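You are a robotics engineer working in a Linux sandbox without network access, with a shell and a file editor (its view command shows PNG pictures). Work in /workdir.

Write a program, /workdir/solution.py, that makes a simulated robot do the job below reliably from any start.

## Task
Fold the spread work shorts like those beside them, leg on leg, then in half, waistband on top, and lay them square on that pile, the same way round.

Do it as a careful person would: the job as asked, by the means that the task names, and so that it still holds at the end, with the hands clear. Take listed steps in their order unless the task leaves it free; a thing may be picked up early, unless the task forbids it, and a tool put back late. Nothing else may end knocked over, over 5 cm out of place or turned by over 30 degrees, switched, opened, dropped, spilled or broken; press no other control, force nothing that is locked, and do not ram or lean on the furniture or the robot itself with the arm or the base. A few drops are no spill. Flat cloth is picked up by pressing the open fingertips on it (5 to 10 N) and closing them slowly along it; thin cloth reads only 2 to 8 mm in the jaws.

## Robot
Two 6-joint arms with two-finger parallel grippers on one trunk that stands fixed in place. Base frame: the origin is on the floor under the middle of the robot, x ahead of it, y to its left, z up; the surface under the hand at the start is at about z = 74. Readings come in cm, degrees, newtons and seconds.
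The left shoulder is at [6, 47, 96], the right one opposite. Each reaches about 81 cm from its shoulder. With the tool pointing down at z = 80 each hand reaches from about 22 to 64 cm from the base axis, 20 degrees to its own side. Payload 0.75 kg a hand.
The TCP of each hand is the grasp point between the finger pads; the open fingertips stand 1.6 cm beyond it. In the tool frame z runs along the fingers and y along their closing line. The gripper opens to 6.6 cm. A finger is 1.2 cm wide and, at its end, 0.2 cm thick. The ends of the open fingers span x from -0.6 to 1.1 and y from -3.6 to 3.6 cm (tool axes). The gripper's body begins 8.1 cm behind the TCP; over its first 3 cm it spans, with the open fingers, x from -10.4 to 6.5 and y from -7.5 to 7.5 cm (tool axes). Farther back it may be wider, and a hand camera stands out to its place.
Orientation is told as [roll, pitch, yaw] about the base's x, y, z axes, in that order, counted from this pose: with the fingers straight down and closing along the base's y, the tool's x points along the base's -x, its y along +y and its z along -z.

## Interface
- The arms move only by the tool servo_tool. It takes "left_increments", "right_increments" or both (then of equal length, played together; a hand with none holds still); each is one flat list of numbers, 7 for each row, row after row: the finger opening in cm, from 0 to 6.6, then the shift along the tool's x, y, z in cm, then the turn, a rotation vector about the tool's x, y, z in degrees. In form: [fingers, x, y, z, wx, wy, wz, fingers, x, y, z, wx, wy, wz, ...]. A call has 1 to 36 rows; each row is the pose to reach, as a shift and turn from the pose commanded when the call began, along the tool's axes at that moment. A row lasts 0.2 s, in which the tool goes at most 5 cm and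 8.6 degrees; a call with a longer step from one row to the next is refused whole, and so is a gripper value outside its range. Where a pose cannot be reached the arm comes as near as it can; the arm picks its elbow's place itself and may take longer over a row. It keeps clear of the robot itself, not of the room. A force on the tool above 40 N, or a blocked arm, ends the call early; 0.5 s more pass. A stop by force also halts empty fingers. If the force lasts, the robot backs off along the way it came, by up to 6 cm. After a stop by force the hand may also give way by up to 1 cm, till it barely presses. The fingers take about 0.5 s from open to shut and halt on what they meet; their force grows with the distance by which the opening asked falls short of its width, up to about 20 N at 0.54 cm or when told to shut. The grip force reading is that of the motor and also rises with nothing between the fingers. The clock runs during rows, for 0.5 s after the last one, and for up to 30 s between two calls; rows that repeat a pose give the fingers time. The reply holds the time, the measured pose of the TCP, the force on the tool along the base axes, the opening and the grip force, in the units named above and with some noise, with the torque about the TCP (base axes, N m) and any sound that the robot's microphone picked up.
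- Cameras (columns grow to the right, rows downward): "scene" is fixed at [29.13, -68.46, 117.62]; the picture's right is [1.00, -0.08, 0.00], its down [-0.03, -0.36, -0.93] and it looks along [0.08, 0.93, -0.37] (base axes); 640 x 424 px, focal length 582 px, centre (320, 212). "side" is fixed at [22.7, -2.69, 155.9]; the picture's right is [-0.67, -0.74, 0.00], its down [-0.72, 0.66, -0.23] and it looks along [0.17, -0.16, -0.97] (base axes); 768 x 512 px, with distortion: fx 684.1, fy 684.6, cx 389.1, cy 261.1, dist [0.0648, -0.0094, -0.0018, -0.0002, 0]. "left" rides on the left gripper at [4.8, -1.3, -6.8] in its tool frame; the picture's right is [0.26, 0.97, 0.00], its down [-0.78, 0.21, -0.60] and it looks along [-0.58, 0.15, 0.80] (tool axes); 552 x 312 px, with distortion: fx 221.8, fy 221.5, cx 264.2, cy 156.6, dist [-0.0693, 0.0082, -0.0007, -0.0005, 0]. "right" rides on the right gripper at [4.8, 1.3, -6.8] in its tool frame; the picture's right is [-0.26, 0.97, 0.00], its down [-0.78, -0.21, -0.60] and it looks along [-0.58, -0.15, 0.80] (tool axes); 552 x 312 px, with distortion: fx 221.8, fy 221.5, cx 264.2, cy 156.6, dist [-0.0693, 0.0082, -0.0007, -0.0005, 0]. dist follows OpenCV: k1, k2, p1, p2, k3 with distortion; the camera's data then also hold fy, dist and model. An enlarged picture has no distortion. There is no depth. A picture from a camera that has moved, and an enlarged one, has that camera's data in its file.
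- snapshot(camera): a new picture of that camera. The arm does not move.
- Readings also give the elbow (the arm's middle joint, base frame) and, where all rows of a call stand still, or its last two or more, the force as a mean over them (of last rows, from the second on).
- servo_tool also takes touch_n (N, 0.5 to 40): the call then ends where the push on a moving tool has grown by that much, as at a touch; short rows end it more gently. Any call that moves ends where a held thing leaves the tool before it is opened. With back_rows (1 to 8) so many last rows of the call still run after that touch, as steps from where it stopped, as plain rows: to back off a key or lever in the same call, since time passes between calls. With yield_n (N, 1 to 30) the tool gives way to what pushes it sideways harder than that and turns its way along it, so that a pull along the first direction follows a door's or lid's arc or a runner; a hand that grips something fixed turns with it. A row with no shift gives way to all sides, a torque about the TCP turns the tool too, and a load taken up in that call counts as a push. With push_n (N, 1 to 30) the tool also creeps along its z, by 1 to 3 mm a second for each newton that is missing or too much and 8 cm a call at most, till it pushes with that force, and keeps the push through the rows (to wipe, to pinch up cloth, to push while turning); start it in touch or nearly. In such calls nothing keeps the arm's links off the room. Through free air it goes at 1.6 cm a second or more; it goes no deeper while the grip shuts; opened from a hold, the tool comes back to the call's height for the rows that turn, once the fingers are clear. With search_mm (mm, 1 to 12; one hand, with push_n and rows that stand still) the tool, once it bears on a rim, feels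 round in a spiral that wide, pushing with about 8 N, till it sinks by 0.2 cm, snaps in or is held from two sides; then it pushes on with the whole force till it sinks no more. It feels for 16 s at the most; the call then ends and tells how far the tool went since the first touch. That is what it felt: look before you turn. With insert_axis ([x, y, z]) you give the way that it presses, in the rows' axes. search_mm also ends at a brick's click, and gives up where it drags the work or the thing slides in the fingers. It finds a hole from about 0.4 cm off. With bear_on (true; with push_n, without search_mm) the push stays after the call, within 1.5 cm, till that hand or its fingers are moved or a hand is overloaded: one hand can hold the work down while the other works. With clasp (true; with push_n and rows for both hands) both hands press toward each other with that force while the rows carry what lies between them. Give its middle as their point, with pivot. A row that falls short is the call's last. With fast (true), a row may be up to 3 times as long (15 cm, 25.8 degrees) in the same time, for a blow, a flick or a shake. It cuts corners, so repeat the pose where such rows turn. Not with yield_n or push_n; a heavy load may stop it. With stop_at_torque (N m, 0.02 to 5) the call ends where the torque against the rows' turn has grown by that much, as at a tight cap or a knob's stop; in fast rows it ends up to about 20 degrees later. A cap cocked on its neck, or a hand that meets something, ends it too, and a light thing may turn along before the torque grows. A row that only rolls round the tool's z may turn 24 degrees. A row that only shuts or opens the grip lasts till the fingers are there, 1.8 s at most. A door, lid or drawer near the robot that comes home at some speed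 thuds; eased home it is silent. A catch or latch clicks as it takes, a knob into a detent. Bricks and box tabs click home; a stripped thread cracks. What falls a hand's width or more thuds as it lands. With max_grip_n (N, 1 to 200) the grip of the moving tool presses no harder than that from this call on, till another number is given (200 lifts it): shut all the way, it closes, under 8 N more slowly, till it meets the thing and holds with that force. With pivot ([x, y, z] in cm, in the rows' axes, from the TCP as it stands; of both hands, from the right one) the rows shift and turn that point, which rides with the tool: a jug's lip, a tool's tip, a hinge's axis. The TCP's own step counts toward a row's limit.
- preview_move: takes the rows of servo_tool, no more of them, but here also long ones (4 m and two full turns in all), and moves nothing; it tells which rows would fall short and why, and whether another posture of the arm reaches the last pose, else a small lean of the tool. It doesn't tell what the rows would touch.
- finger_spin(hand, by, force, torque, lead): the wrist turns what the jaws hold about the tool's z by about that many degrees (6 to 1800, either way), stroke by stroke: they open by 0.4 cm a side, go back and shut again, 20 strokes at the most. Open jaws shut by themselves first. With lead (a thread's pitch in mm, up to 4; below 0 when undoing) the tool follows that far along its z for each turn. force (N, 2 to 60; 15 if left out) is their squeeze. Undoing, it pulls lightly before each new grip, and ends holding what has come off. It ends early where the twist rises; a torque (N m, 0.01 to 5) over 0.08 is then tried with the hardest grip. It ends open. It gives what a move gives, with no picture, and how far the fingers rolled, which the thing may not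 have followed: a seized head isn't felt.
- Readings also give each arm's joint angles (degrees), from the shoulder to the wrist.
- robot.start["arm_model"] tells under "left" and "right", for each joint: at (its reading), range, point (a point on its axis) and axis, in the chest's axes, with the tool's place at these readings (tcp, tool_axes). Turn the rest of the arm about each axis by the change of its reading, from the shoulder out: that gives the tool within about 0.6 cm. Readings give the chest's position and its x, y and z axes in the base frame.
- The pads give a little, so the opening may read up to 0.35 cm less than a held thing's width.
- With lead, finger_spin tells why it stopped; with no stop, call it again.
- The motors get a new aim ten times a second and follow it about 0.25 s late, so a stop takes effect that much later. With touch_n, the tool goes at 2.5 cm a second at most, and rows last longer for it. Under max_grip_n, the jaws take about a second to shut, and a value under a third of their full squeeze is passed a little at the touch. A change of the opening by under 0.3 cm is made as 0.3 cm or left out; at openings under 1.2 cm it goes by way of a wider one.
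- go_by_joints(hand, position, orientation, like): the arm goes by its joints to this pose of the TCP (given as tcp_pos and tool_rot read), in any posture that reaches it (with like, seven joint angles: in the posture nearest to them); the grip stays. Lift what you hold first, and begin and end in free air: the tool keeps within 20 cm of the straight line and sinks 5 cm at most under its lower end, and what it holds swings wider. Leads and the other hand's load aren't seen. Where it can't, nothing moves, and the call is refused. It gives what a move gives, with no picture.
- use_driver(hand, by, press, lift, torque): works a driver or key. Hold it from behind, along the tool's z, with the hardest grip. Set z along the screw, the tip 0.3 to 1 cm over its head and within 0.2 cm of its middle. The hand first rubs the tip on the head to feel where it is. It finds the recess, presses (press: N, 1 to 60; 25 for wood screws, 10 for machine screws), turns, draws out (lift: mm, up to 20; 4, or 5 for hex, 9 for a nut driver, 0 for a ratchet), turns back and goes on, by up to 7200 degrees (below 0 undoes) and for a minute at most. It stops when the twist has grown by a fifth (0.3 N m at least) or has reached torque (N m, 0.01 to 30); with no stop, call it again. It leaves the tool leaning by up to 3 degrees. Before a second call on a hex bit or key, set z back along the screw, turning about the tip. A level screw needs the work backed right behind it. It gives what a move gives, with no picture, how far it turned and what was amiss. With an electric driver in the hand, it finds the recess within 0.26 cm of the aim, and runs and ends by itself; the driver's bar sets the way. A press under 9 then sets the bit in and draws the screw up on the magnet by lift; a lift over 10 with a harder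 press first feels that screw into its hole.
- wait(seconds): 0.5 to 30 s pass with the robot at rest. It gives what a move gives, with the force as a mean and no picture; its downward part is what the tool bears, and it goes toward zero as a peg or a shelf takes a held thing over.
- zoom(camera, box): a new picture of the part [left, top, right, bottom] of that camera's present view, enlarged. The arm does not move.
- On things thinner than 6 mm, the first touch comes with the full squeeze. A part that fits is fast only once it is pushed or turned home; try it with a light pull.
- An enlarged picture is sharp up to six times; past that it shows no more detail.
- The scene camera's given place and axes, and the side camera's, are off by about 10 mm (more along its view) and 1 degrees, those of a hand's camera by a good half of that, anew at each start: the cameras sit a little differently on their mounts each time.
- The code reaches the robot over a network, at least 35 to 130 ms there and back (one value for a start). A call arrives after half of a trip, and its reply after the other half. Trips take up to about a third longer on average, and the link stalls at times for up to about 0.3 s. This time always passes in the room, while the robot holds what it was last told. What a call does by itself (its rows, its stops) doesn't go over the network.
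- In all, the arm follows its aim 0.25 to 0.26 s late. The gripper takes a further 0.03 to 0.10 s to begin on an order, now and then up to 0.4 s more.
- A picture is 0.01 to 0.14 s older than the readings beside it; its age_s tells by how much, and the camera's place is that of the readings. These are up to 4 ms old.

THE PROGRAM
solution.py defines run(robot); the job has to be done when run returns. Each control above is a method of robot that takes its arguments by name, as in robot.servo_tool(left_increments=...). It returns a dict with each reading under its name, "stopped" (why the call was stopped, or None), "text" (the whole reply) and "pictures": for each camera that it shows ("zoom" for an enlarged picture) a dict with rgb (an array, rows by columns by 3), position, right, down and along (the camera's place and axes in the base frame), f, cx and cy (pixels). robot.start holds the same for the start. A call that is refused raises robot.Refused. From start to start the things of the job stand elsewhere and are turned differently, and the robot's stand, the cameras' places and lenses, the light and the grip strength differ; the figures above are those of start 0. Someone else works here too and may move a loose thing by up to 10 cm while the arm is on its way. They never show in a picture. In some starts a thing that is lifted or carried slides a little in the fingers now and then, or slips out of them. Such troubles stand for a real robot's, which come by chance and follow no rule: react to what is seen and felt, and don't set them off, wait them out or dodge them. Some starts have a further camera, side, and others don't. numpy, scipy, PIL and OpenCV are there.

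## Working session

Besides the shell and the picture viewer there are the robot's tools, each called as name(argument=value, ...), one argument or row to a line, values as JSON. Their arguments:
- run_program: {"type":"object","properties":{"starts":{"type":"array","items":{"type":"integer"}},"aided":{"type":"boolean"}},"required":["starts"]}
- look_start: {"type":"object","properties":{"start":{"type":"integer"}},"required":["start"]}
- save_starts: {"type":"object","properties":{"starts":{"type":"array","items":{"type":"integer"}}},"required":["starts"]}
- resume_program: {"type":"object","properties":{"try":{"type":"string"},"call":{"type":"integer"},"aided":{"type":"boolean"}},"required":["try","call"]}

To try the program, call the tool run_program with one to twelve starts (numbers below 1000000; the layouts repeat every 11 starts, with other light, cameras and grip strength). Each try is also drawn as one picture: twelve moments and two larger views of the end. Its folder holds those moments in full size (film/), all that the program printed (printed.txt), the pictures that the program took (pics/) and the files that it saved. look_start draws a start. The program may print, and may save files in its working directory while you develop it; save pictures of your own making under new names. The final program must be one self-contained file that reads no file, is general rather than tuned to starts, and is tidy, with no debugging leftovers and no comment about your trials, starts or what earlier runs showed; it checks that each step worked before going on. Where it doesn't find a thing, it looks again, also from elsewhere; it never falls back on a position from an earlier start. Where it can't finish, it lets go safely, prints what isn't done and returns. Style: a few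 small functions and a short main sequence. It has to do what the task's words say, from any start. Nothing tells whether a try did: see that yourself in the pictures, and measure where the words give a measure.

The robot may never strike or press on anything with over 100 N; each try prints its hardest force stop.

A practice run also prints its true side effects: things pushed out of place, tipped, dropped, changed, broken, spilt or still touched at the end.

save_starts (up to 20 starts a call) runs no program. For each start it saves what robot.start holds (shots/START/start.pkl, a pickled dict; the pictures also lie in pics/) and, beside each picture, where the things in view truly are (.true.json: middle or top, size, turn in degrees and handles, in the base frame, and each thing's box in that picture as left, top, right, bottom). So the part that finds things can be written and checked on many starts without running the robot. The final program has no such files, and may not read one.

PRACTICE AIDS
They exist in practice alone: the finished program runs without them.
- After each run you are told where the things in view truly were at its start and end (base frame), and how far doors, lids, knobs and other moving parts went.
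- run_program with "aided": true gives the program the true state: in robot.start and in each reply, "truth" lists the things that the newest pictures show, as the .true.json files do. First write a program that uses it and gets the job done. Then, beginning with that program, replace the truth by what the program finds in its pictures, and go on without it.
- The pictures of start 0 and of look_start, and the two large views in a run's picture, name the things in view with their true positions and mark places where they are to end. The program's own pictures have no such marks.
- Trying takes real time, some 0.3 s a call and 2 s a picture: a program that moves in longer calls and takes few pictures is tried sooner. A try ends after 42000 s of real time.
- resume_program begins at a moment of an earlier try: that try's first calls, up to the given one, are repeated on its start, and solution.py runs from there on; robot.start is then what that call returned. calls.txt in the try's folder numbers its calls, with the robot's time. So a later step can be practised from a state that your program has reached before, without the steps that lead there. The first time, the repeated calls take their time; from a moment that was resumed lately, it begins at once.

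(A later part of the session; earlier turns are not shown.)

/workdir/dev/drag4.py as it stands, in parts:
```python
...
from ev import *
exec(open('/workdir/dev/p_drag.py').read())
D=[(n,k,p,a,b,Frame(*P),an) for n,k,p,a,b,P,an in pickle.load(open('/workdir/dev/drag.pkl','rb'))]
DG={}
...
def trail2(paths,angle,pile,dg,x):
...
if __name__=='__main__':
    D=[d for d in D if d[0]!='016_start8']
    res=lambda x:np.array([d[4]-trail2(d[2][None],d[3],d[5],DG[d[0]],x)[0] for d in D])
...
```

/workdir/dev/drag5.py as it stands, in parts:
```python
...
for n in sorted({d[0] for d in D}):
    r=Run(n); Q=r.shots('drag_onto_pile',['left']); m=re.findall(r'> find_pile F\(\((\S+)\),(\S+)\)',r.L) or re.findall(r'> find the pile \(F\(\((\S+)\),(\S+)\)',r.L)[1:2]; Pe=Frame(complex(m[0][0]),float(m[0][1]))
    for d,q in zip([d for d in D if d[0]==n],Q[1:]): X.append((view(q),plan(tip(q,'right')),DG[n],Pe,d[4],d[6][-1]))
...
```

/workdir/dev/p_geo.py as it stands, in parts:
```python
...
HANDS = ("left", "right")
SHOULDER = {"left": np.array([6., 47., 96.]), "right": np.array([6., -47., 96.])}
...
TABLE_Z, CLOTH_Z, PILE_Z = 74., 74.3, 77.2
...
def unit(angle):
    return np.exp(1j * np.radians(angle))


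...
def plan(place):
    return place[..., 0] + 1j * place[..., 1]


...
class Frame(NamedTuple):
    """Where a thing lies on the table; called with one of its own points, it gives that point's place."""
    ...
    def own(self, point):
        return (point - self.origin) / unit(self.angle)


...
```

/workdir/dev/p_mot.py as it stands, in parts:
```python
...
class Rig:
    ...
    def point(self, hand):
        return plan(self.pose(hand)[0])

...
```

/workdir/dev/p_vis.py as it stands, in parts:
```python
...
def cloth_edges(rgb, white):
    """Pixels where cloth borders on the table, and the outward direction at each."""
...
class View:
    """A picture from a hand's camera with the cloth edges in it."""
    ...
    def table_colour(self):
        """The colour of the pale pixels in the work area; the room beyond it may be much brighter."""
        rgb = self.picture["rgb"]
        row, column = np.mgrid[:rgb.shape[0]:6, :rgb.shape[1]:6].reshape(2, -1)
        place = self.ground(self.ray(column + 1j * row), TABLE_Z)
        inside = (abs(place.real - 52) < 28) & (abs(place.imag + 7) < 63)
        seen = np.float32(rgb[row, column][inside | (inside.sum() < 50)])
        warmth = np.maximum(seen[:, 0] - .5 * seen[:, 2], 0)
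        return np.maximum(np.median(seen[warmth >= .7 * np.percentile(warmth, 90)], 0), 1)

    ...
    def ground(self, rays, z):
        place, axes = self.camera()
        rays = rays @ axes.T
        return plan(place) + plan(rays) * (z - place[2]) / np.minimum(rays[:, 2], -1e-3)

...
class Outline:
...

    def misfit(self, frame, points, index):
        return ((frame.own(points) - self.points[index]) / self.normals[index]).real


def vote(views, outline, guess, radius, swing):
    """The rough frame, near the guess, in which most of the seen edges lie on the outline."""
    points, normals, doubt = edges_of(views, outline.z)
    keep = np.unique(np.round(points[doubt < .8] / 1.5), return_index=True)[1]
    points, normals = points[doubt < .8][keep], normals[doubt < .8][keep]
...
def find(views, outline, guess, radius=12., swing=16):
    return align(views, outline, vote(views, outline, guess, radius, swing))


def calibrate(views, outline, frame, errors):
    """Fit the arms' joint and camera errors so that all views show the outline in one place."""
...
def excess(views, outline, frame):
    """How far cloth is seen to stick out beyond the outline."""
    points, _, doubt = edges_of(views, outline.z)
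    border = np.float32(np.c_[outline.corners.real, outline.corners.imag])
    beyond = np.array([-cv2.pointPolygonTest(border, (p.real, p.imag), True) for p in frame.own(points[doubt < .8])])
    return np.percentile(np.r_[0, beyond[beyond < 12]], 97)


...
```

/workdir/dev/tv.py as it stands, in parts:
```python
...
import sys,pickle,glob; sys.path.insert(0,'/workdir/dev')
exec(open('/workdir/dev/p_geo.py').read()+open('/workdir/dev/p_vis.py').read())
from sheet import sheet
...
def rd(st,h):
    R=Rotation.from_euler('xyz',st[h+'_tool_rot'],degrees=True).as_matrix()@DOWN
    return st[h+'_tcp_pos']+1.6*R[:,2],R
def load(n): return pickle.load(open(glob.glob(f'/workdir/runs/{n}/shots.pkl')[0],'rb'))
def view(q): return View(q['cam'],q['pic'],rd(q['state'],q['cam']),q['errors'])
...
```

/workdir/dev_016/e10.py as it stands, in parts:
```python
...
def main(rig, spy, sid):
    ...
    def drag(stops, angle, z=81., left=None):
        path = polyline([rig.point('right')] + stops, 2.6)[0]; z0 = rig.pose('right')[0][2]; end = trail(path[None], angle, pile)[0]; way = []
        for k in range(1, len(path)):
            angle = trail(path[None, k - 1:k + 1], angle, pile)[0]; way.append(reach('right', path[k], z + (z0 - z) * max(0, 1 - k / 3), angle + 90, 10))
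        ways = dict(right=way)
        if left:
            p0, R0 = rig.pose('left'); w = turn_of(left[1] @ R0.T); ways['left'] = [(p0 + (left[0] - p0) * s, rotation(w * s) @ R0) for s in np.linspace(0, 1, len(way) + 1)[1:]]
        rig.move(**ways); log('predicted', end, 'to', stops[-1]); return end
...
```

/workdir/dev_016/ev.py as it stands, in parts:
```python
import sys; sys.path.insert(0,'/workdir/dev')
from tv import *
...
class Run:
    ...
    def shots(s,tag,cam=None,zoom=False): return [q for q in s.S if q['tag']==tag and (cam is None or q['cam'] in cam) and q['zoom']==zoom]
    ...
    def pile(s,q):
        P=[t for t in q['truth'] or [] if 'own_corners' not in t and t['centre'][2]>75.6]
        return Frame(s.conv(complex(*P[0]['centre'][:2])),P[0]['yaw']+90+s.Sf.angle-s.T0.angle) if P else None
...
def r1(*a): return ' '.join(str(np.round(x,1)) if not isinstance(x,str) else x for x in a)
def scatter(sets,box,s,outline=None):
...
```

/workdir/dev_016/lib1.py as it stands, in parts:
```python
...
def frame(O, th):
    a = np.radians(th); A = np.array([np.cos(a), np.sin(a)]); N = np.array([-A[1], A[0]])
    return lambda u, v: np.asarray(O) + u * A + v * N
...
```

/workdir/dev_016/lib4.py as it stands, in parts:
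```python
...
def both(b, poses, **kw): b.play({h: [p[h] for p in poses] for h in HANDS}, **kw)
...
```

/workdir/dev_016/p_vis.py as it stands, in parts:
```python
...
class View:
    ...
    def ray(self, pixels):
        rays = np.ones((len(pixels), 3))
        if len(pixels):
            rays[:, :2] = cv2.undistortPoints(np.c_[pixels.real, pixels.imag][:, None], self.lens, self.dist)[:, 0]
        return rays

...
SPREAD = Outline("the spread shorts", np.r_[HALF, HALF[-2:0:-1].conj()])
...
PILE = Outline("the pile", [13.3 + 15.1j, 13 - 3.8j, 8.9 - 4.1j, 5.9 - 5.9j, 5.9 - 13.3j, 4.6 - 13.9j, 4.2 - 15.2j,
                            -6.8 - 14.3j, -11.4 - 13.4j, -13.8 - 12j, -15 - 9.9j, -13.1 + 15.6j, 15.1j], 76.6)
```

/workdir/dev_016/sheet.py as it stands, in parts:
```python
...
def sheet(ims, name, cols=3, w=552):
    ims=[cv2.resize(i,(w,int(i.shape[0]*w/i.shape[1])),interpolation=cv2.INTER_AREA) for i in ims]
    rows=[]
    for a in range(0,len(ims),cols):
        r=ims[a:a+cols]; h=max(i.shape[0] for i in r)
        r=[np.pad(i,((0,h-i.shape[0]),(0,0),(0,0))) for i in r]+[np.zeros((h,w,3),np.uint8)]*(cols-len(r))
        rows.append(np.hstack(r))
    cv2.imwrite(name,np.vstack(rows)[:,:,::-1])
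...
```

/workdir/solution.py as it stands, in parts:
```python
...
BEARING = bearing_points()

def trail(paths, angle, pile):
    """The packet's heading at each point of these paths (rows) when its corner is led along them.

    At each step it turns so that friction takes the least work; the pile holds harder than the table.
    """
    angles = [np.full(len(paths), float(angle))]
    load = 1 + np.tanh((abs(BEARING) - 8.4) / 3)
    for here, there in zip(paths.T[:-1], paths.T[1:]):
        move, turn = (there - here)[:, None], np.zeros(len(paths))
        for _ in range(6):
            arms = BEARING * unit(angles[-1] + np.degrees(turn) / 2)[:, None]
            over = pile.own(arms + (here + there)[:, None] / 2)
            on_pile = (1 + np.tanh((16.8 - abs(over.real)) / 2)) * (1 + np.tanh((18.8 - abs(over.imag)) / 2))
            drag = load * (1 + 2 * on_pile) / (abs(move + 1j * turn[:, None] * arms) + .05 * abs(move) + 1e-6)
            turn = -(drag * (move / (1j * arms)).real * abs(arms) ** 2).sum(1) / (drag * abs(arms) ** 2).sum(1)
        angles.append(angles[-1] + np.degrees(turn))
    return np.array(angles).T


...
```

View /workdir/view/s.png

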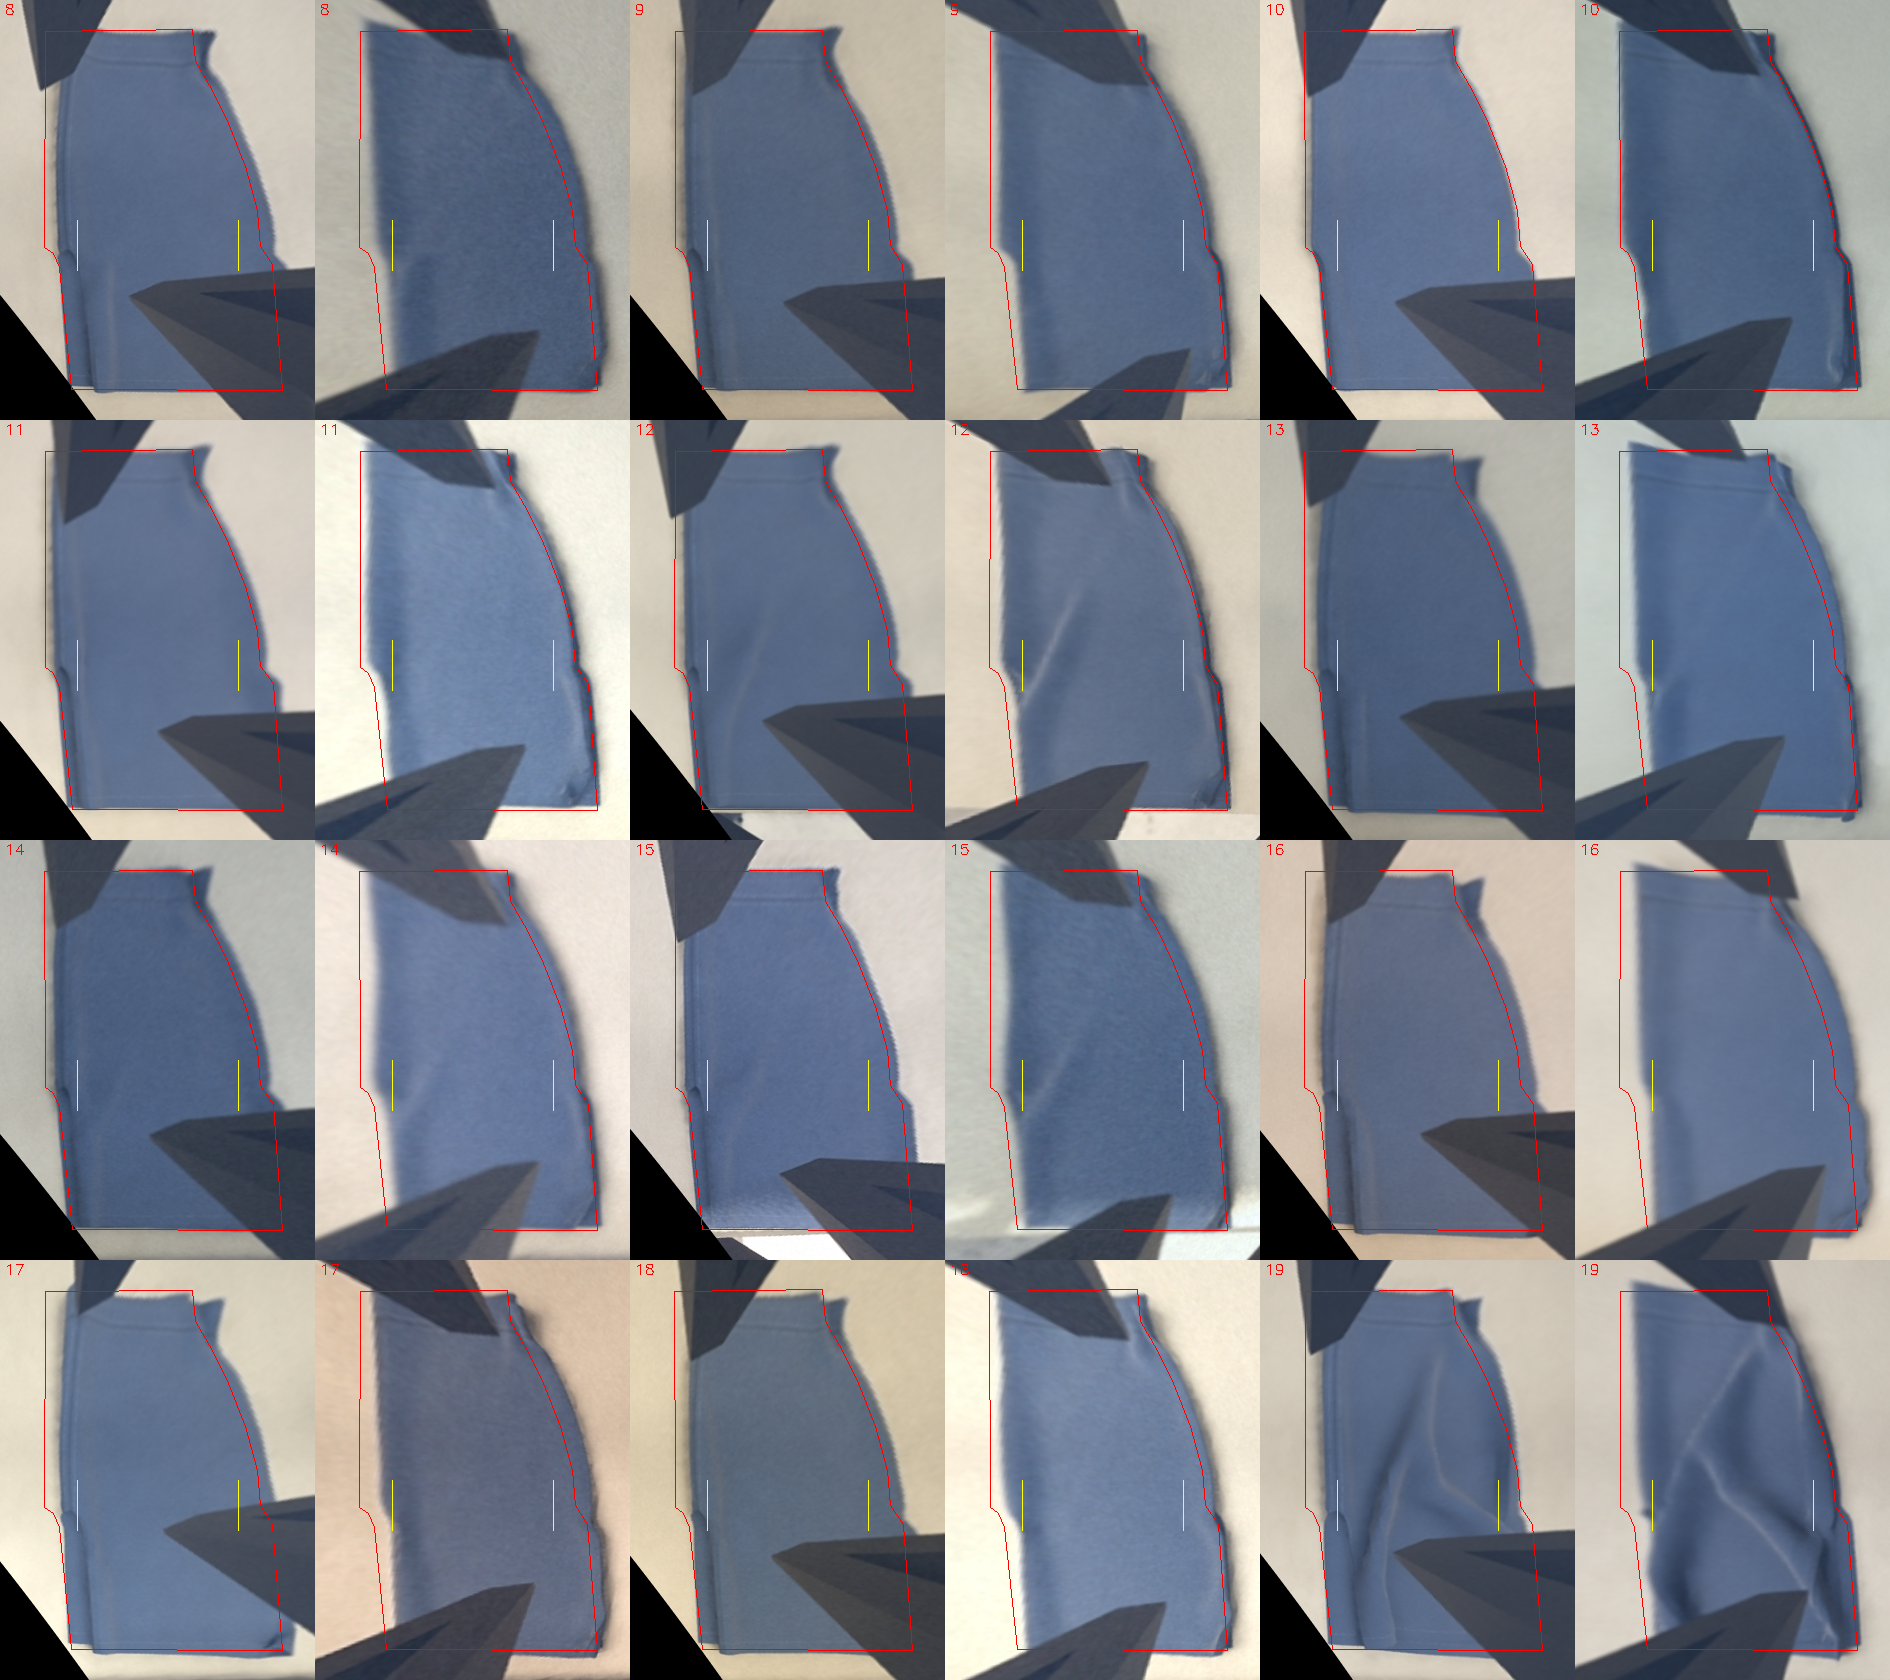

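save_starts(
  starts=[200,201,202,203,204,205,206,207,208,209,210,211,212,213,214,215,216,217,218,219],
)

```text
shots/200: start.pkl, pics/000_scene.true.json, pics/000_right.true.json, pics/000_left.true.json, pics/000_side.true.json
shots/201: start.pkl, pics/000_scene.true.json, pics/000_right.true.json, pics/000_left.true.json, pics/000_side.true.json
shots/202: start.pkl, pics/000_scene.true.json, pics/000_right.true.json, pics/000_left.true.json, pics/000_side.true.json
shots/203: start.pkl, pics/000_scene.true.json, pics/000_right.true.json, pics/000_left.true.json, pics/000_side.true.json
shots/204: start.pkl, pics/000_scene.true.json, pics/000_right.true.json, pics/000_left.true.json, pics/000_side.true.json
shots/205: start.pkl, pics/000_scene.true.json, pics/000_right.true.json, pics/000_left.true.json, pics/000_side.true.json
shots/206: start.pkl, pics/000_scene.true.json, pics/000_right.true.json, pics/000_left.true.json, pics/000_side.true.json
shots/207: start.pkl, pics/000_scene.true.json, pics/000_right.true.json, pics/000_left.true.json, pics/000_side.true.json
shots/208: start.pkl, pics/000_scene.true.json, pics/000_right.true.json, pics/000_left.true.json, pics/000_side.true.json
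shots/209: start.pkl, pics/000_scene.true.json, pics/000_right.true.json, pics/000_left.true.json, pics/000_side.true.json
shots/210: start.pkl, pics/000_scene.true.json, pics/000_right.true.json, pics/000_left.true.json, pics/000_side.true.json
shots/211: start.pkl, pics/000_scene.true.json, pics/000_right.true.json, pics/000_left.true.json, pics/000_side.true.json
shots/212: start.pkl, pics/000_scene.true.json, pics/000_right.true.json, pics/000_left.true.json, pics/000_side.true.json
shots/213: start.pkl, pics/000_scene.true.json, pics/000_right.true.json, pics/000_left.true.json, pics/000_side.true.json
shots/214: start.pkl, pics/000_scene.true.json, pics/000_right.true.json, pics/000_left.true.json, pics/000_side.true.json
shots/215: start.pkl, pics/000_scene.true.json, pics/000_right.true.json, pics/000_left.true.json, pics/000_side.true.json
shots/216: start.pkl, pics/000_scene.true.json, pics/000_right.true.json, pics/000_left.true.json, pics/000_side.true.json
shots/217: start.pkl, pics/000_scene.true.json, pics/000_right.true.json, pics/000_left.true.json, pics/000_side.true.json
shots/218: start.pkl, pics/000_scene.true.json, pics/000_right.true.json, pics/000_left.true.json, pics/000_side.true.json
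shots/219: start.pkl, pics/000_scene.true.json, pics/000_right.true.json, pics/000_left.true.json, pics/000_side.true.json
```

```bash
cd /workdir; ls shots | tr '\n' ' '; cat dev/sheet.py | head -20; cat dev/mock2.py | head -50
```

```text
0 1 10 106 11 117 12 128 13 139 14 15 150 16 17 18 19 2 200 201 202 203 204 205 206 207 208 209 210 211 212 213 214 215 216 217 218 219 22 23 25 29 3 30 33 34 36 4 40 41 5 51 6 62 7 73 8 84 9 95 import sys, pickle, cv2, numpy as np, glob
def sheet(ims, name, cols=3, w=552):
    ims=[cv2.resize(i,(w,int(i.shape[0]*w/i.shape[1])),interpolation=cv2.INTER_AREA) for i in ims]
    rows=[]
    for a in range(0,len(ims),cols):
        r=ims[a:a+cols]; h=max(i.shape[0] for i in r)
        r=[np.pad(i,((0,h-i.shape[0]),(0,0),(0,0))) for i in r]+[np.zeros((h,w,3),np.uint8)]*(cols-len(r))
        rows.append(np.hstack(r))
    cv2.imwrite(name,np.vstack(rows)[:,:,::-1])
if __name__=='__main__':
    d=glob.glob(f'/workdir/runs/{sys.argv[1]}*')[0]
    S=pickle.load(open(glob.glob(d+'/**/shots.pkl',recursive=True)[0],'rb'))
    sel=eval(sys.argv[2]) if len(sys.argv)>2 and sys.argv[2]!='all' else range(len(S))
    ims=[]
    for i in sel:
        im=S[i]['pic']['rgb'].copy(); cv2.putText(im,f"{i} {S[i]['cam']} {S[i]['tag']}",(4,18),0,.6,(255,0,0),2); ims.append(im)
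    sheet(ims,'/workdir/view/s.png',int(sys.argv[3]) if len(sys.argv)>3 else 3,int(sys.argv[4]) if len(sys.argv)>4 else 552)
import sys, pickle, json, glob, os, numpy as np
from scipy.spatial.transform import Rotation as Rot
D=np.diag([-1.,1,-1])
PILES={0:(53.7,-60.1,-5),5:(54,-48.7,-15),1:(55.5,-39.8,15),2:(49.2,-42.6,-15),3:(41.8,-58.3,12),4:(52,-43.3,1),6:(41.3,-52.9,4),7:(49.8,-45.9,-19),8:(43.8,-64.2,1),9:(43.6,-47.4,-7),10:(40.9,-44.2,-9)}
class Robot:
    class Refused(Exception): pass
    def __init__(s,i):
        s.start=pickle.load(open(f'/workdir/shots/{i}/start.pkl','rb')); s.st=dict(s.start); s.st['text']=''
        s.truth=[t for f in glob.glob(f'/workdir/shots/{i}/pics/*.true.json') for t in json.load(open(f))['things']]; s.start['truth']=s.truth; s.n=0; s.bad=[]
        s.P={h:(np.array(s.st[h+'_tcp_pos'])+[0,0,.5],Rot.from_euler('z',s.st[h+'_tool_rot'][2],degrees=True).as_matrix()@D) for h in('left','right')}
        x,y,a=PILES[i%11]; s.truth=[t for t in s.truth if 'own_corners' in t][:1]+[dict(centre=[x,y,76.4],yaw=a-90)]; s.trace=[]
    def servo_tool(s,**k):
        s.st=dict(s.st); s.n+=1; g=s.g
        for h in('left','right'):
            if h+'_increments' not in k: continue
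            rows=np.reshape(k[h+'_increments'],(-1,7)); p0,R0=s.P[h]; p,R=p0,R0; assert len(rows)<=36; worst=[9,0,0]
            for r in rows:
                q,Q=p0+R0@r[1:4],R0@Rot.from_rotvec(r[4:],degrees=True).as_matrix()
                assert np.linalg.norm(q-p)<=5 and np.degrees(Rot.from_matrix(Q@R.T).magnitude())<=8.6 and 0<=r[0]<=6.6,(s.n,r)
                p,R=q,Q; tip=p+1.6*R[:,2]; T=g['joint_twists'](h,tip,R); fore=T[:3,3]; j5=np.degrees(np.arccos(fore@R[:,2]))
                j6=np.degrees(np.arctan2(np.cross(T[:3,4],R[:,1])@R[:,2],T[:3,4]@R[:,1]))
                worst=[min(worst[0],g['slack'](h,tip,R)),max(worst[1],j5),max(worst[2],abs(j6))]
            if worst[0]<.2 or worst[1]>120 or worst[2]>165: s.bad.append((s.n,s.spy.tag,h,np.round(worst,1).tolist(),np.round(tip).tolist()))
            s.P[h]=p,R; tip,R=g['sagged'](h,(p+1.6*R[:,2],R),1)
            if 'push_n' in k:
                dz=(tip[2]-74.2)/-R[2,2]; tip=tip+R[:,2]*dz; s.P[h]=(p+R[:,2]*(dz+1.2),s.P[h][1])
            s.st[h+'_tcp_pos']=list(tip-1.6*R[:,2]); s.st[h+'_tool_rot']=list(Rot.from_matrix(R@D).as_euler('xyz',degrees=True)); s.st[h+'_finger_gap']=max(.7,rows[-1,0])
        s.st['t']+=.5+.2*len(rows); return s.st
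    def snapshot(s,camera):
        tag=getattr(s,'spy',None) and s.spy.tag
        if tag in STATES: s.truth[0]=dict(own_corners=STATES[tag][:4],neck=STATES[tag][4],centre=[0,0,0],corners=STATES[tag][:4],top_z=0)
        if tag and tag.startswith(('drag','arr')): return dict(pictures=s.start['pictures'],truth=[])
        if tag in('end','ironed'):
            x,y=s.truth[1]['centre'][:2]; s.truth[0]=dict(own_corners=[[x+13,y-3,0]]*4,neck=[x,y,0],corners=[[0,0,0]]*4,top_z=0)
        return dict(pictures=s.start['pictures'],truth=s.truth)
    def zoom(s,camera,box): return dict(pictures=dict(zoom=s.start['pictures'][camera]),truth=s.truth)
STATES={'shifted':[[22.5,59,0],[22.5,-4.4,0],[70.5,7.6,0],[70.5,47,0],[70.5,27.3,0]],'first':[[47,50,0],[22.5,-4.4,0],[70.5,7.6,0],[70,8,0],[70.5,26,0]],
 'laid':[[51,-14.6,0],[51,-14.6,0],[61.6,-2.8,0],[61.6,-2.8,0],[61.5,15,0]]}
os.makedirs('/tmp/mock',exist_ok=True); os.chdir('/tmp/mock')
for i in sys.argv[1:]:
    r=Robot(int(i)); g=r.g={}; exec(compile(open('/workdir/solution.py').read(),'solution.py','exec'),g)
    C=np.array(r.truth[0]['own_corners']); g['calibrate']=lambda *a:(g['Frame'](complex(*(C[0]+C[1])[:2]/2),0.),1.)
    Spy=g['Spy']
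    def mk(robot): r.spy=Spy(robot); return r.spy
    g['Spy']=mk; g['run'](r)
    print(i,'t',round(r.st['t']),'calls',r.n,r.bad)
```

```bash
cd /workdir; python3 - <<'E'
import sys,pickle,glob,os,cv2; sys.path.insert(0,'dev')
from sheet import sheet
ims=[]
for i in sorted(map(int,os.listdir('shots'))):
    s=pickle.load(open(f'shots/{i}/start.pkl','rb'))
    if 'side' not in s['pictures']: print('no side',i); continue
    im=s['pictures']['side']['rgb'].copy(); cv2.putText(im,str(i),(10,60),0,2,(255,0,0),4); ims.append(im)
sheet(ims,'view/s.png',10,190)
E
```

```text
(no output)
```

View /workdir/view/s.png

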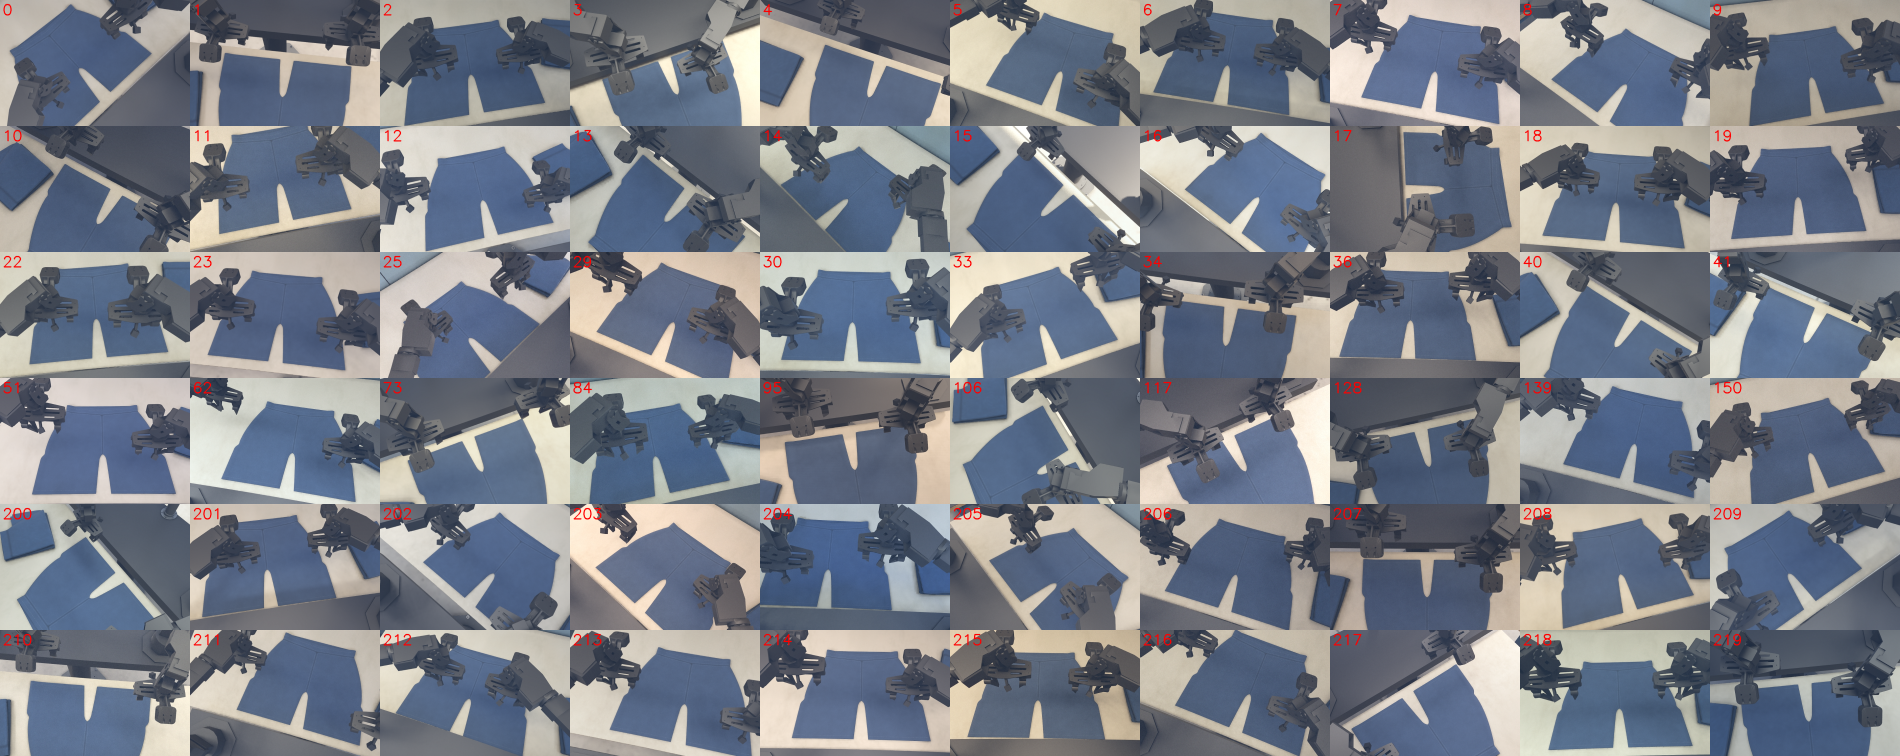

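```bash
cd /workdir; cat > /tmp/w.py <<'E'
import sys; sys.path.insert(0,'/workdir/dev')
from ev import *
import os
glob_=View.table_colour
def local(self):
    rgb = np.float32(self.picture["rgb"][::6, ::6])
    row, column = 6 * np.indices(rgb.shape[:2]).reshape(2, -1)
    place = self.ground(self.ray(column + 1j * row), TABLE_Z).reshape(rgb.shape[:2])
    inside = (abs(place.real - 52) < 28) & (abs(place.imag + 7) < 63)
    warmth = rgb[..., 0] - .5 * rgb[..., 2]
    pale = np.float32(warmth > .55 * np.percentile(np.r_[1, warmth[inside]], 90))
    pale = cv2.erode(pale, np.ones((3, 3)))
    sums = sum(w * cv2.GaussianBlur(np.dstack([rgb * pale[..., None], pale]), (0, 0), s) for s, w in ((3, 1), (15, .05))) + 1e-9
    return cv2.resize(np.maximum(sums[..., :3] / sums[..., 3:], 1), self.picture["rgb"].shape[1::-1])
ims=[]
for i in (204,209,15,200,203,217):
    s=pickle.load(open(f'/workdir/shots/{i}/start.pkl','rb'))
    for h in HANDS[i%2:][:1]:
        for m in (glob_,local):
            View.table_colour=m; v=View(h,s['pictures'][h],rd(s,h),{k:np.zeros(12) for k in HANDS}); im=s['pictures'][h]['rgb'].copy()
            for p in cloth_edges(im,v.table_colour())[0]: cv2.circle(im,(int(p.real),int(p.imag)),2,(255,0,0),-1)
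            cv2.putText(im,f'{i} {m.__name__}',(4,18),0,.6,(255,0,0),2); ims.append(im)
for n,idx in (('017_start15',(3,12)),('017_start14',(21,))):
    S=[q for q in load(n) if q['cam'] in HANDS and not q['zoom']]
    for k in idx+((23,) if '14' in n else ()):
        for m in (glob_,local):
            View.table_colour=m; v=view(S[k]); im=S[k]['pic']['rgb'].copy()
            for p in cloth_edges(im,v.table_colour())[0]: cv2.circle(im,(int(p.real),int(p.imag)),2,(255,0,0),-1)
            ims.append(im)
sheet(ims,'/workdir/view/s.png',4,440)
for d in sorted(glob.glob('/workdir/runs/017_start*')):
    S=load(os.path.basename(d)); r=Run(os.path.basename(d)); out=[]
    for m in (glob_,local):
        View.table_colour=m; err={k:np.zeros(12) for k in HANDS}
        V=[View(q['cam'],q['pic'],rd(q['state'],q['cam']),err) for q in r.shots('survey')]
        f,a=calibrate(V,SPREAD,vote(V,SPREAD,Frame(23,0),30,32),err); q=r.shots('find_pile')[-1]
        p,sh=find([View(q['cam'],q['pic'],rd(q['state'],q['cam']),err)],PILE,r.pile(q)); T=[t for t in q['truth'] if 'own_corners' not in t and t['centre'][2]>75.6][0]
        out.append(r1(sum(len(v.rays) for v in V),f.origin-r.T0.origin,f.angle-r.T0.angle,str(round(a,3)),'pile',p.origin-f(r.T0.own(complex(*T['centre'][:2]))),p.angle-(T['yaw']+90+f.angle-r.T0.angle),str(round(sh,2))))
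    print(os.path.basename(d),' | '.join(out))
E
python3 /tmp/w.py
```

```text
017_start10 2676 (0.3+0.1j) 0.3 0.966 pile (-0.2+0.1j) -0.0 0.93 | 3106 (0.3+0.1j) 0.3 0.962 pile (-0.2+0.1j) 0.0 0.93
017_start11 2463 -0j 0.8 0.981 pile (-0.5-0.1j) 0.0 0.93 | 2651 -0j 0.8 0.986 pile (-0.5-0.1j) 0.0 0.93
017_start12 2866 (1.1-0.1j) -0.9 0.977 pile (-0.1+0.1j) 0.1 0.94 | 3206 (1.1-0.1j) -0.8 0.98 pile (-0.1+0j) 0.0 0.93
017_start13 2776 (-0.2+0.1j) 0.1 0.982 pile 0.1j 0.2 0.87 | 3030 (-0.2+0.1j) 0.1 0.984 pile (0.1+0.1j) 0.3 0.91
017_start14 2129 (1.1-0.1j) 0.2 0.964 pile (-0.8-0.2j) 0.1 0.94 | 2382 (1-0.1j) 0.1 0.967 pile (-0.7-0.2j) 0.1 0.91
017_start15 2811 (-0.1-0j) 0.8 0.98 pile (-0.2+0.4j) -0.1 0.93 | 2737 (-0.2+0j) 0.8 0.977 pile (-0.1+0.4j) -0.1 0.91
017_start16 2350 (-0.5-0.5j) 0.0 0.983 pile (-0.4-0.1j) -0.5 0.85 | 2279 (-0.5-0.5j) 0.0 0.989 pile (-0.4-0j) -0.6 0.87
017_start17 2540 (0.4+0.5j) 1.0 0.98 pile (-0.2+0.1j) 0.1 0.93 | 3025 (0.4+0.5j) 1.1 0.977 pile (-0.2+0.1j) 0.2 0.94
017_start18 2405 (0.5+0.2j) 0.4 0.983 pile (0.1+0.1j) -0.1 0.93 | 2907 (0.5+0.2j) 0.5 0.977 pile 0.1j -0.0 0.96
017_start19 2286 (0.5-0.6j) -0.4 0.964 pile (-0.6-0j) -0.5 0.93 | 2987 (0.6-0.6j) -0.4 0.962 pile (-0.6-0j) -0.5 0.94
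017_start8 2353 (0.3-0.5j) -0.0 0.974 pile (-0.5+0.1j) -0.3 0.94 | 2697 (0.3-0.5j) -0.1 0.977 pile (-0.4+0.1j) -0.3 0.93
017_start9 2733 (-0-0.2j) -0.4 0.977 pile (-0.1+0.2j) -0.2 0.96 | 3095 (-0-0.3j) -0.4 0.978 pile (-0.1+0.2j) -0.3 0.96
```

View /workdir/view/s.png

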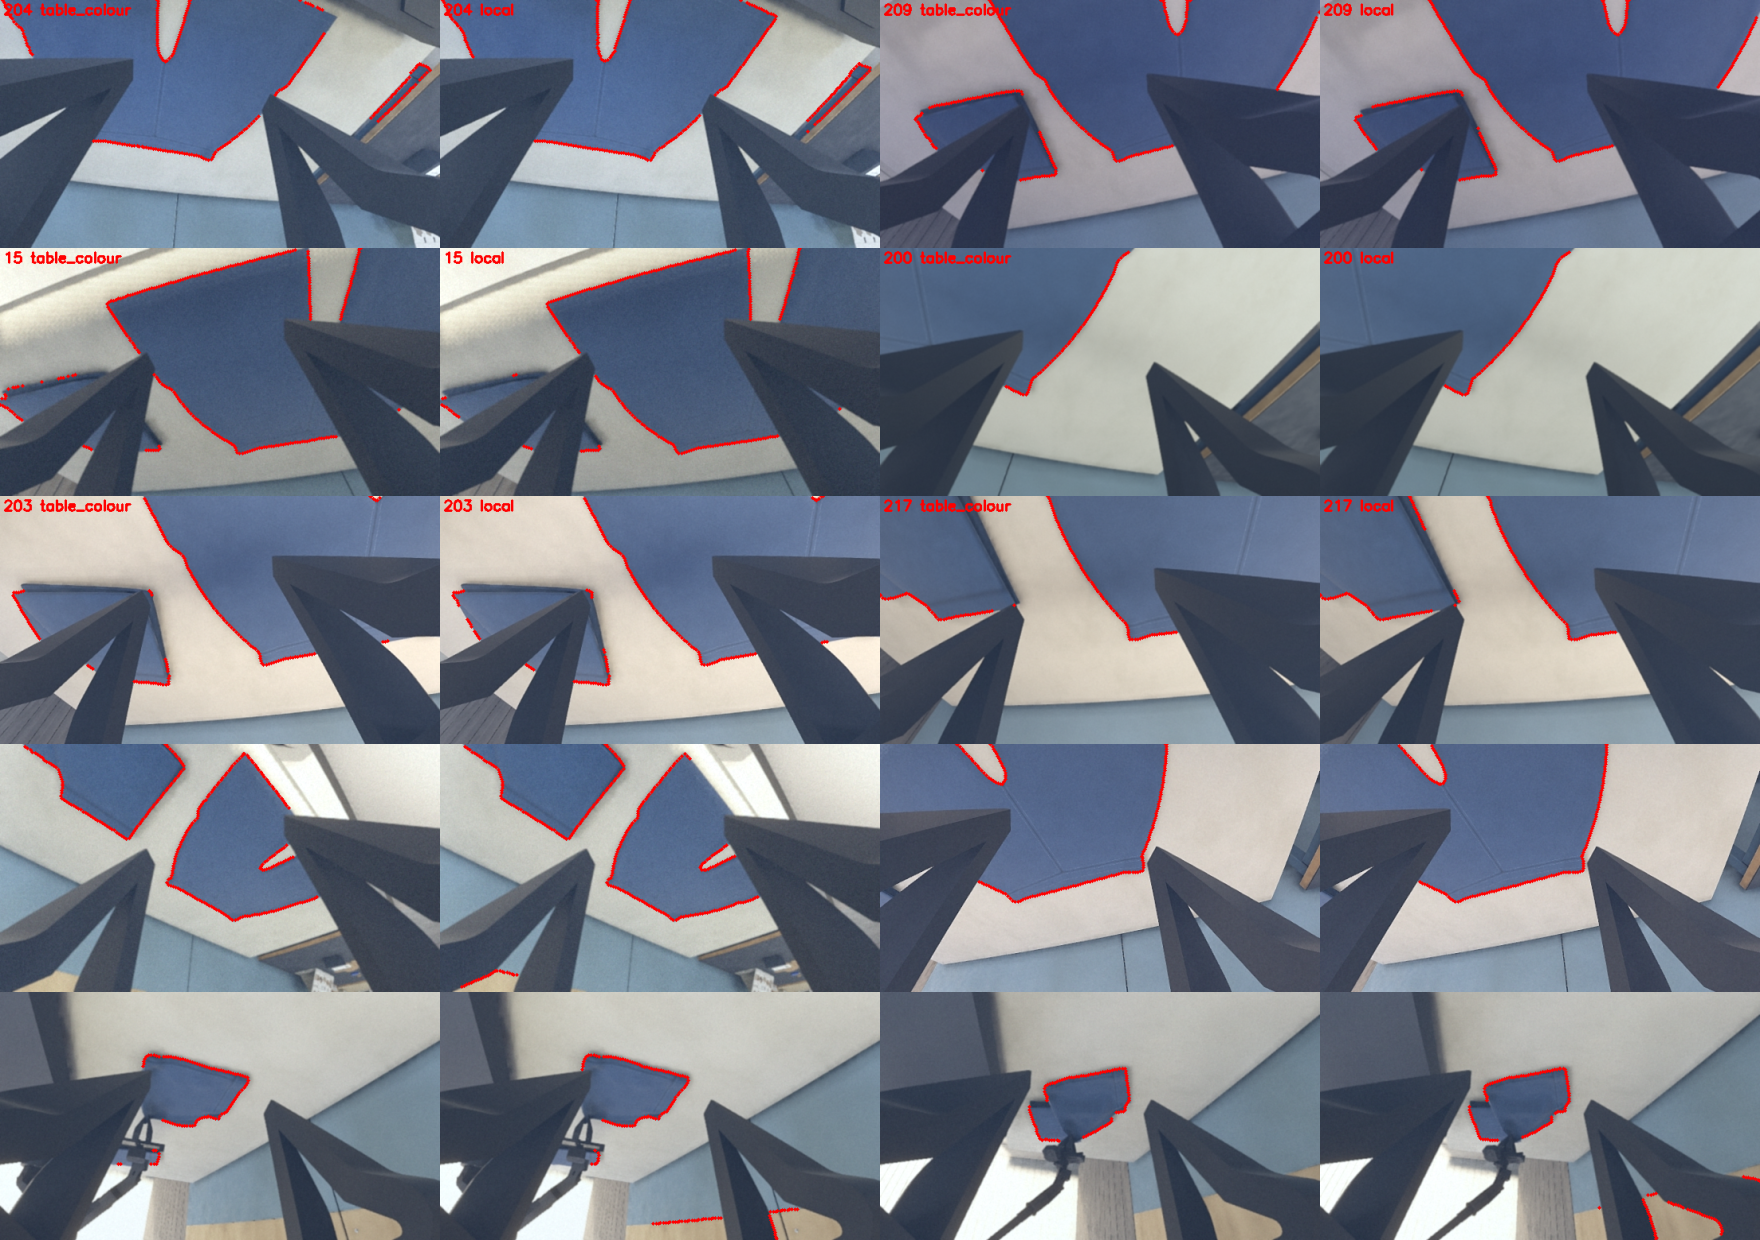

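```bash
cd /workdir; cp -r dev dev_017 2>/dev/null; sed -i 's/warmth >= .7 \* np.percentile/warmth >= .55 * np.percentile/' dev/p_vis.py
cp dev/p_drag.py dev/old_drag.py; sed -i "s#exec(open('/workdir/dev/p_drag.py').read())#exec(open('/workdir/dev/old_drag.py').read())#" dev/drag4.py
cat > dev/p_drag.py <<'E'
# ---------------------------------------------------------------- dragging
# The folded shorts trail after the corner that the right hand holds. In their frame about that
# corner, the diagonal is the place of the opposite one, where the centre fold meets the waistband.

def bearing_points(diagonal):
    """Where the folded shorts bear on their ground, as seen from the held corner."""
    grid = (np.arange(2, 48, 4)[:, None] + 1j * np.arange(2, 32, 4)).ravel()
    grid = grid[SPREAD.beyond(grid) < 0]
    return abs(grid.real - 19.7) - 1j * grid.imag + .65 * diagonal - 21.6 + 7.3j


def trail(paths, angle, bearing, pile):
    """The shorts' heading at each point of these paths (rows) when their corner is led along them.

    At each step they turn so that friction takes the least work; the pile holds harder than the
    table, and the cloth near the hand is lifted off both.
    """
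    angles = [np.full(len(paths), float(angle))]
    load = 1 + np.tanh((abs(bearing) - 17.5) / 3)
    for here, there in zip(paths.T[:-1], paths.T[1:]):
        move, turn = (there - here)[:, None], np.zeros(len(paths))
        for _ in range(6):
            arms = bearing * unit(angles[-1] + np.degrees(turn) / 2)[:, None]
            over = pile.own(arms + (here + there)[:, None] / 2)
            on_pile = (1 + np.tanh((15.3 - abs(over.real)) / 4)) * (1 + np.tanh((17.3 - abs(over.imag)) / 4))
            drag = load * (1 + 1.5 * on_pile) / (abs(move + 1j * turn[:, None] * arms) + .05 * abs(move) + 1e-6)
            turn = -(drag * (move / (1j * arms)).real * abs(arms) ** 2).sum(1) / (drag * abs(arms) ** 2).sum(1)
        angles.append(angles[-1] + np.degrees(turn))
    return np.array(angles).T


def plan_drag(held, diagonal, pile):
    """A curve for the held corner that leaves the shorts square on the pile, and their headings along it.

    The corner may only pull: led toward either of its edges, it would buckle the cloth.
    """
    goal = Frame(pile(complex(13.3 - diagonal.real, 2.1 - diagonal.imag / 2)), pile.angle)
    corners, bearing = np.array([0, diagonal.real, diagonal, 1j * diagonal.imag]), bearing_points(diagonal)
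    span = goal.origin - held.origin
    s = np.linspace(0, 1, int(abs(span) / 2.2) + 4)
    knots, spread = span * np.array([1 / 3, 2 / 3, 1]), np.array([.4 * abs(span), .4 * abs(span), 1.5])
    random = np.random.default_rng(0)
    for _ in range(8):
        tried = knots + spread * np.r_[[[0, 0, 0]], plan(random.normal(size=(80, 3, 2)))]
        paths = held.origin + tried @ [3 * s * (1 - s) ** 2, 3 * s ** 2 * (1 - s), s ** 3]
        angles = trail(paths, held.angle, bearing, pile)
        steps = np.diff(paths) / unit((angles[:, 1:] + angles[:, :-1]) / 2)
        miss = abs(paths[:, -1:] + corners * unit(angles[:, -1:]) - goal(corners)).max(1)
        buckling = sum(weight * np.maximum(0, (steps / unit(way)).real) for way, weight in ((90, 2), (112, .5), (17, .5)))
        beyond = np.maximum(0, abs(paths - plan(SHOULDER["right"])) - 68) + np.maximum(0, 26 - paths.real)
        best = (miss + (buckling + .08 * abs(steps)).sum(1) + beyond.sum(1)).argmin()
        knots, spread = tried[best], .65 * spread
    return paths[best], angles[best]
E
python3 - <<'E'
s=open('/workdir/dev/p_vis.py').read()
s=s.replace('''    def misfit(self, frame, points, index):
        return ((frame.own(points) - self.points[index]) / self.normals[index]).real
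''','''    def misfit(self, frame, points, index):
        return ((frame.own(points) - self.points[index]) / self.normals[index]).real

    def beyond(self, points):
        """How far these points of its own frame lie outside it."""
        border = np.float32(np.c_[self.corners.real, self.corners.imag])
        return np.array([-cv2.pointPolygonTest(border, (point.real, point.imag), True) for point in points])
''')
s=s.replace('''    border = np.float32(np.c_[outline.corners.real, outline.corners.imag])
    beyond = np.array([-cv2.pointPolygonTest(border, (p.real, p.imag), True) for p in frame.own(points[doubt < .8])])
''','''    beyond = outline.beyond(frame.own(points[doubt < .8]))
''')
open('/workdir/dev/p_vis.py','w').write(s)
E
cat > dev/drag6.py <<'E'
import sys,time; sys.path.insert(0,'/workdir/dev')
from drag4 import *
from multiprocessing import Pool
old_plan=plan_drag; OB=BEARING
exec(open('/workdir/dev/p_drag.py').read().replace('def trail(','def trail_n(').replace('= trail(','= trail_n('))
PILES=[(53.7,-60.1,-5),(55.5,-39.8,15),(49.2,-42.6,-15),(41.8,-58.3,12),(52,-43.3,1),(54,-48.7,-15),(41.3,-52.9,4),(49.8,-45.9,-19),(43.8,-64.2,1),(43.6,-47.4,-7),(40.9,-44.2,-9)]
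def sim(a):
    L,seed,rests=a; rg=np.random.default_rng(seed*11+L); x,y,an=PILES[L]; P=Frame(complex(x,y),an); dg=25.2+24.5j+complex(*rg.normal(size=2))
    X=np.array([[19.51,2.26,-5.0,-4.4,1.89,.55,.43,2,0],[17.48,6.18,-3.09,-2.94,1.41,.71,.63,4.03,0]][seed%2]); X[2]+=1.1*rg.normal(); X[3]+=.7*rg.normal()
    b=41-7.5j; a=8+1.5*rg.normal(); e=a; paths=[]
    for rest in rests:
        path,ang=plan_drag(Frame(b,e),dg,P); ahead=np.r_[np.cumsum(abs(np.diff(path))[::-1])[::-1],0]; k=max(1,np.argmin(abs(ahead-rest)))
        p=path[:k+1]+(.4 if rest else .15)*complex(*rg.normal(size=2))*np.linspace(0,1,k+1); a=trail2(p[None],a,P,dg,X)[0]; b=p[-1]; e=a+1.1*rg.normal(); paths.append(p)
    G=Frame(P(complex(13.3-dg.real,2.1-dg.imag/2)),an); c=np.array([0,dg.real,dg,1j*dg.imag]); d=(Frame(b,a)(c)-G(c))/unit(an)
    return max(abs(d.real).max(),abs(d.imag).max()),a-an,d.mean(),np.concatenate(paths)
if __name__=='__main__':
    D=[d for d in D if d[0]!='016_start8']
    R=np.array([d[4]-trail_n(d[2][None],d[3],bearing_points(DG[d[0]]),d[5])[0,-1] for d in D]).reshape(-1,4); print('model',R.mean(0),R.std(0))
    t=time.time(); plan_drag(Frame(41-7.5j,8),25+24j,Frame(50-50j,0)); print('t',time.time()-t)
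    with Pool() as pool:
      for rests in [(36,21,10,0),(38,24,14,6,0)]:
        O=pool.map(sim,[(L,s,rests) for L in range(11) for s in range(6)]); E=np.array([o[0] for o in O]).reshape(11,-1); H=np.array([o[1] for o in O]).reshape(11,-1)
        print(rests,'err',E.mean(1),E.max(1),round(E.mean(),2),'head',H.mean(1),round(H.std(),2),np.round(np.mean([o[2] for o in O]),2))
    ims=[]
    for L in range(11):
        x,y,an=PILES[L]; P=Frame(complex(x,y),an); op=old_plan(41-7.5j,8,P(-12.4-9.7j),P)[0]
        ims.append(scatter([o[3] for o in O[6*L:6*L+6]]+[np.interp(np.linspace(0,len(op)-1,200),range(len(op)),op)],(20,80,-85,0),4,P(np.array([14+16j,14-16j,-14-16j,-14+16j,14+16j]))))
    sheet(ims,'/workdir/view/s.png',4,340)
E
nproc; time python3 dev/drag6.py
```

```text
2
model [ 0.2 -0.4  0.   0. ] [1.4 1.7 1.5 1.2]
t 0.24785637855529785
(36, 21, 10, 0) err [0.9 1.5 1.7 0.9 1.2 1.7 1.6 0.8 1.  1.6 1.1] [1.4 2.9 2.5 1.3 2.1 4.  2.9 1.7 2.1 2.7 2.3] 1.29 head [ 0.2  2.6  4.   0.   1.4  4.7  1.2  1.4 -0.6  0.5  0.6] 3.33 (-0.08-0.05j)
(38, 24, 14, 6, 0) err [1.  1.6 1.6 0.8 1.2 1.7 1.3 0.8 0.8 1.6 1. ] [1.6 3.1 2.7 1.5 2.3 4.3 3.  2.  1.5 2.9 1.8] 1.24 head [ 0.2  2.4  4.4  0.1  1.4  5.   0.7  1.1 -0.6  1.3  0.5] 3.19 (-0.16-0.1j)
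real	0m53.756s
user	1m30.974s
sys	0m0.151s
```

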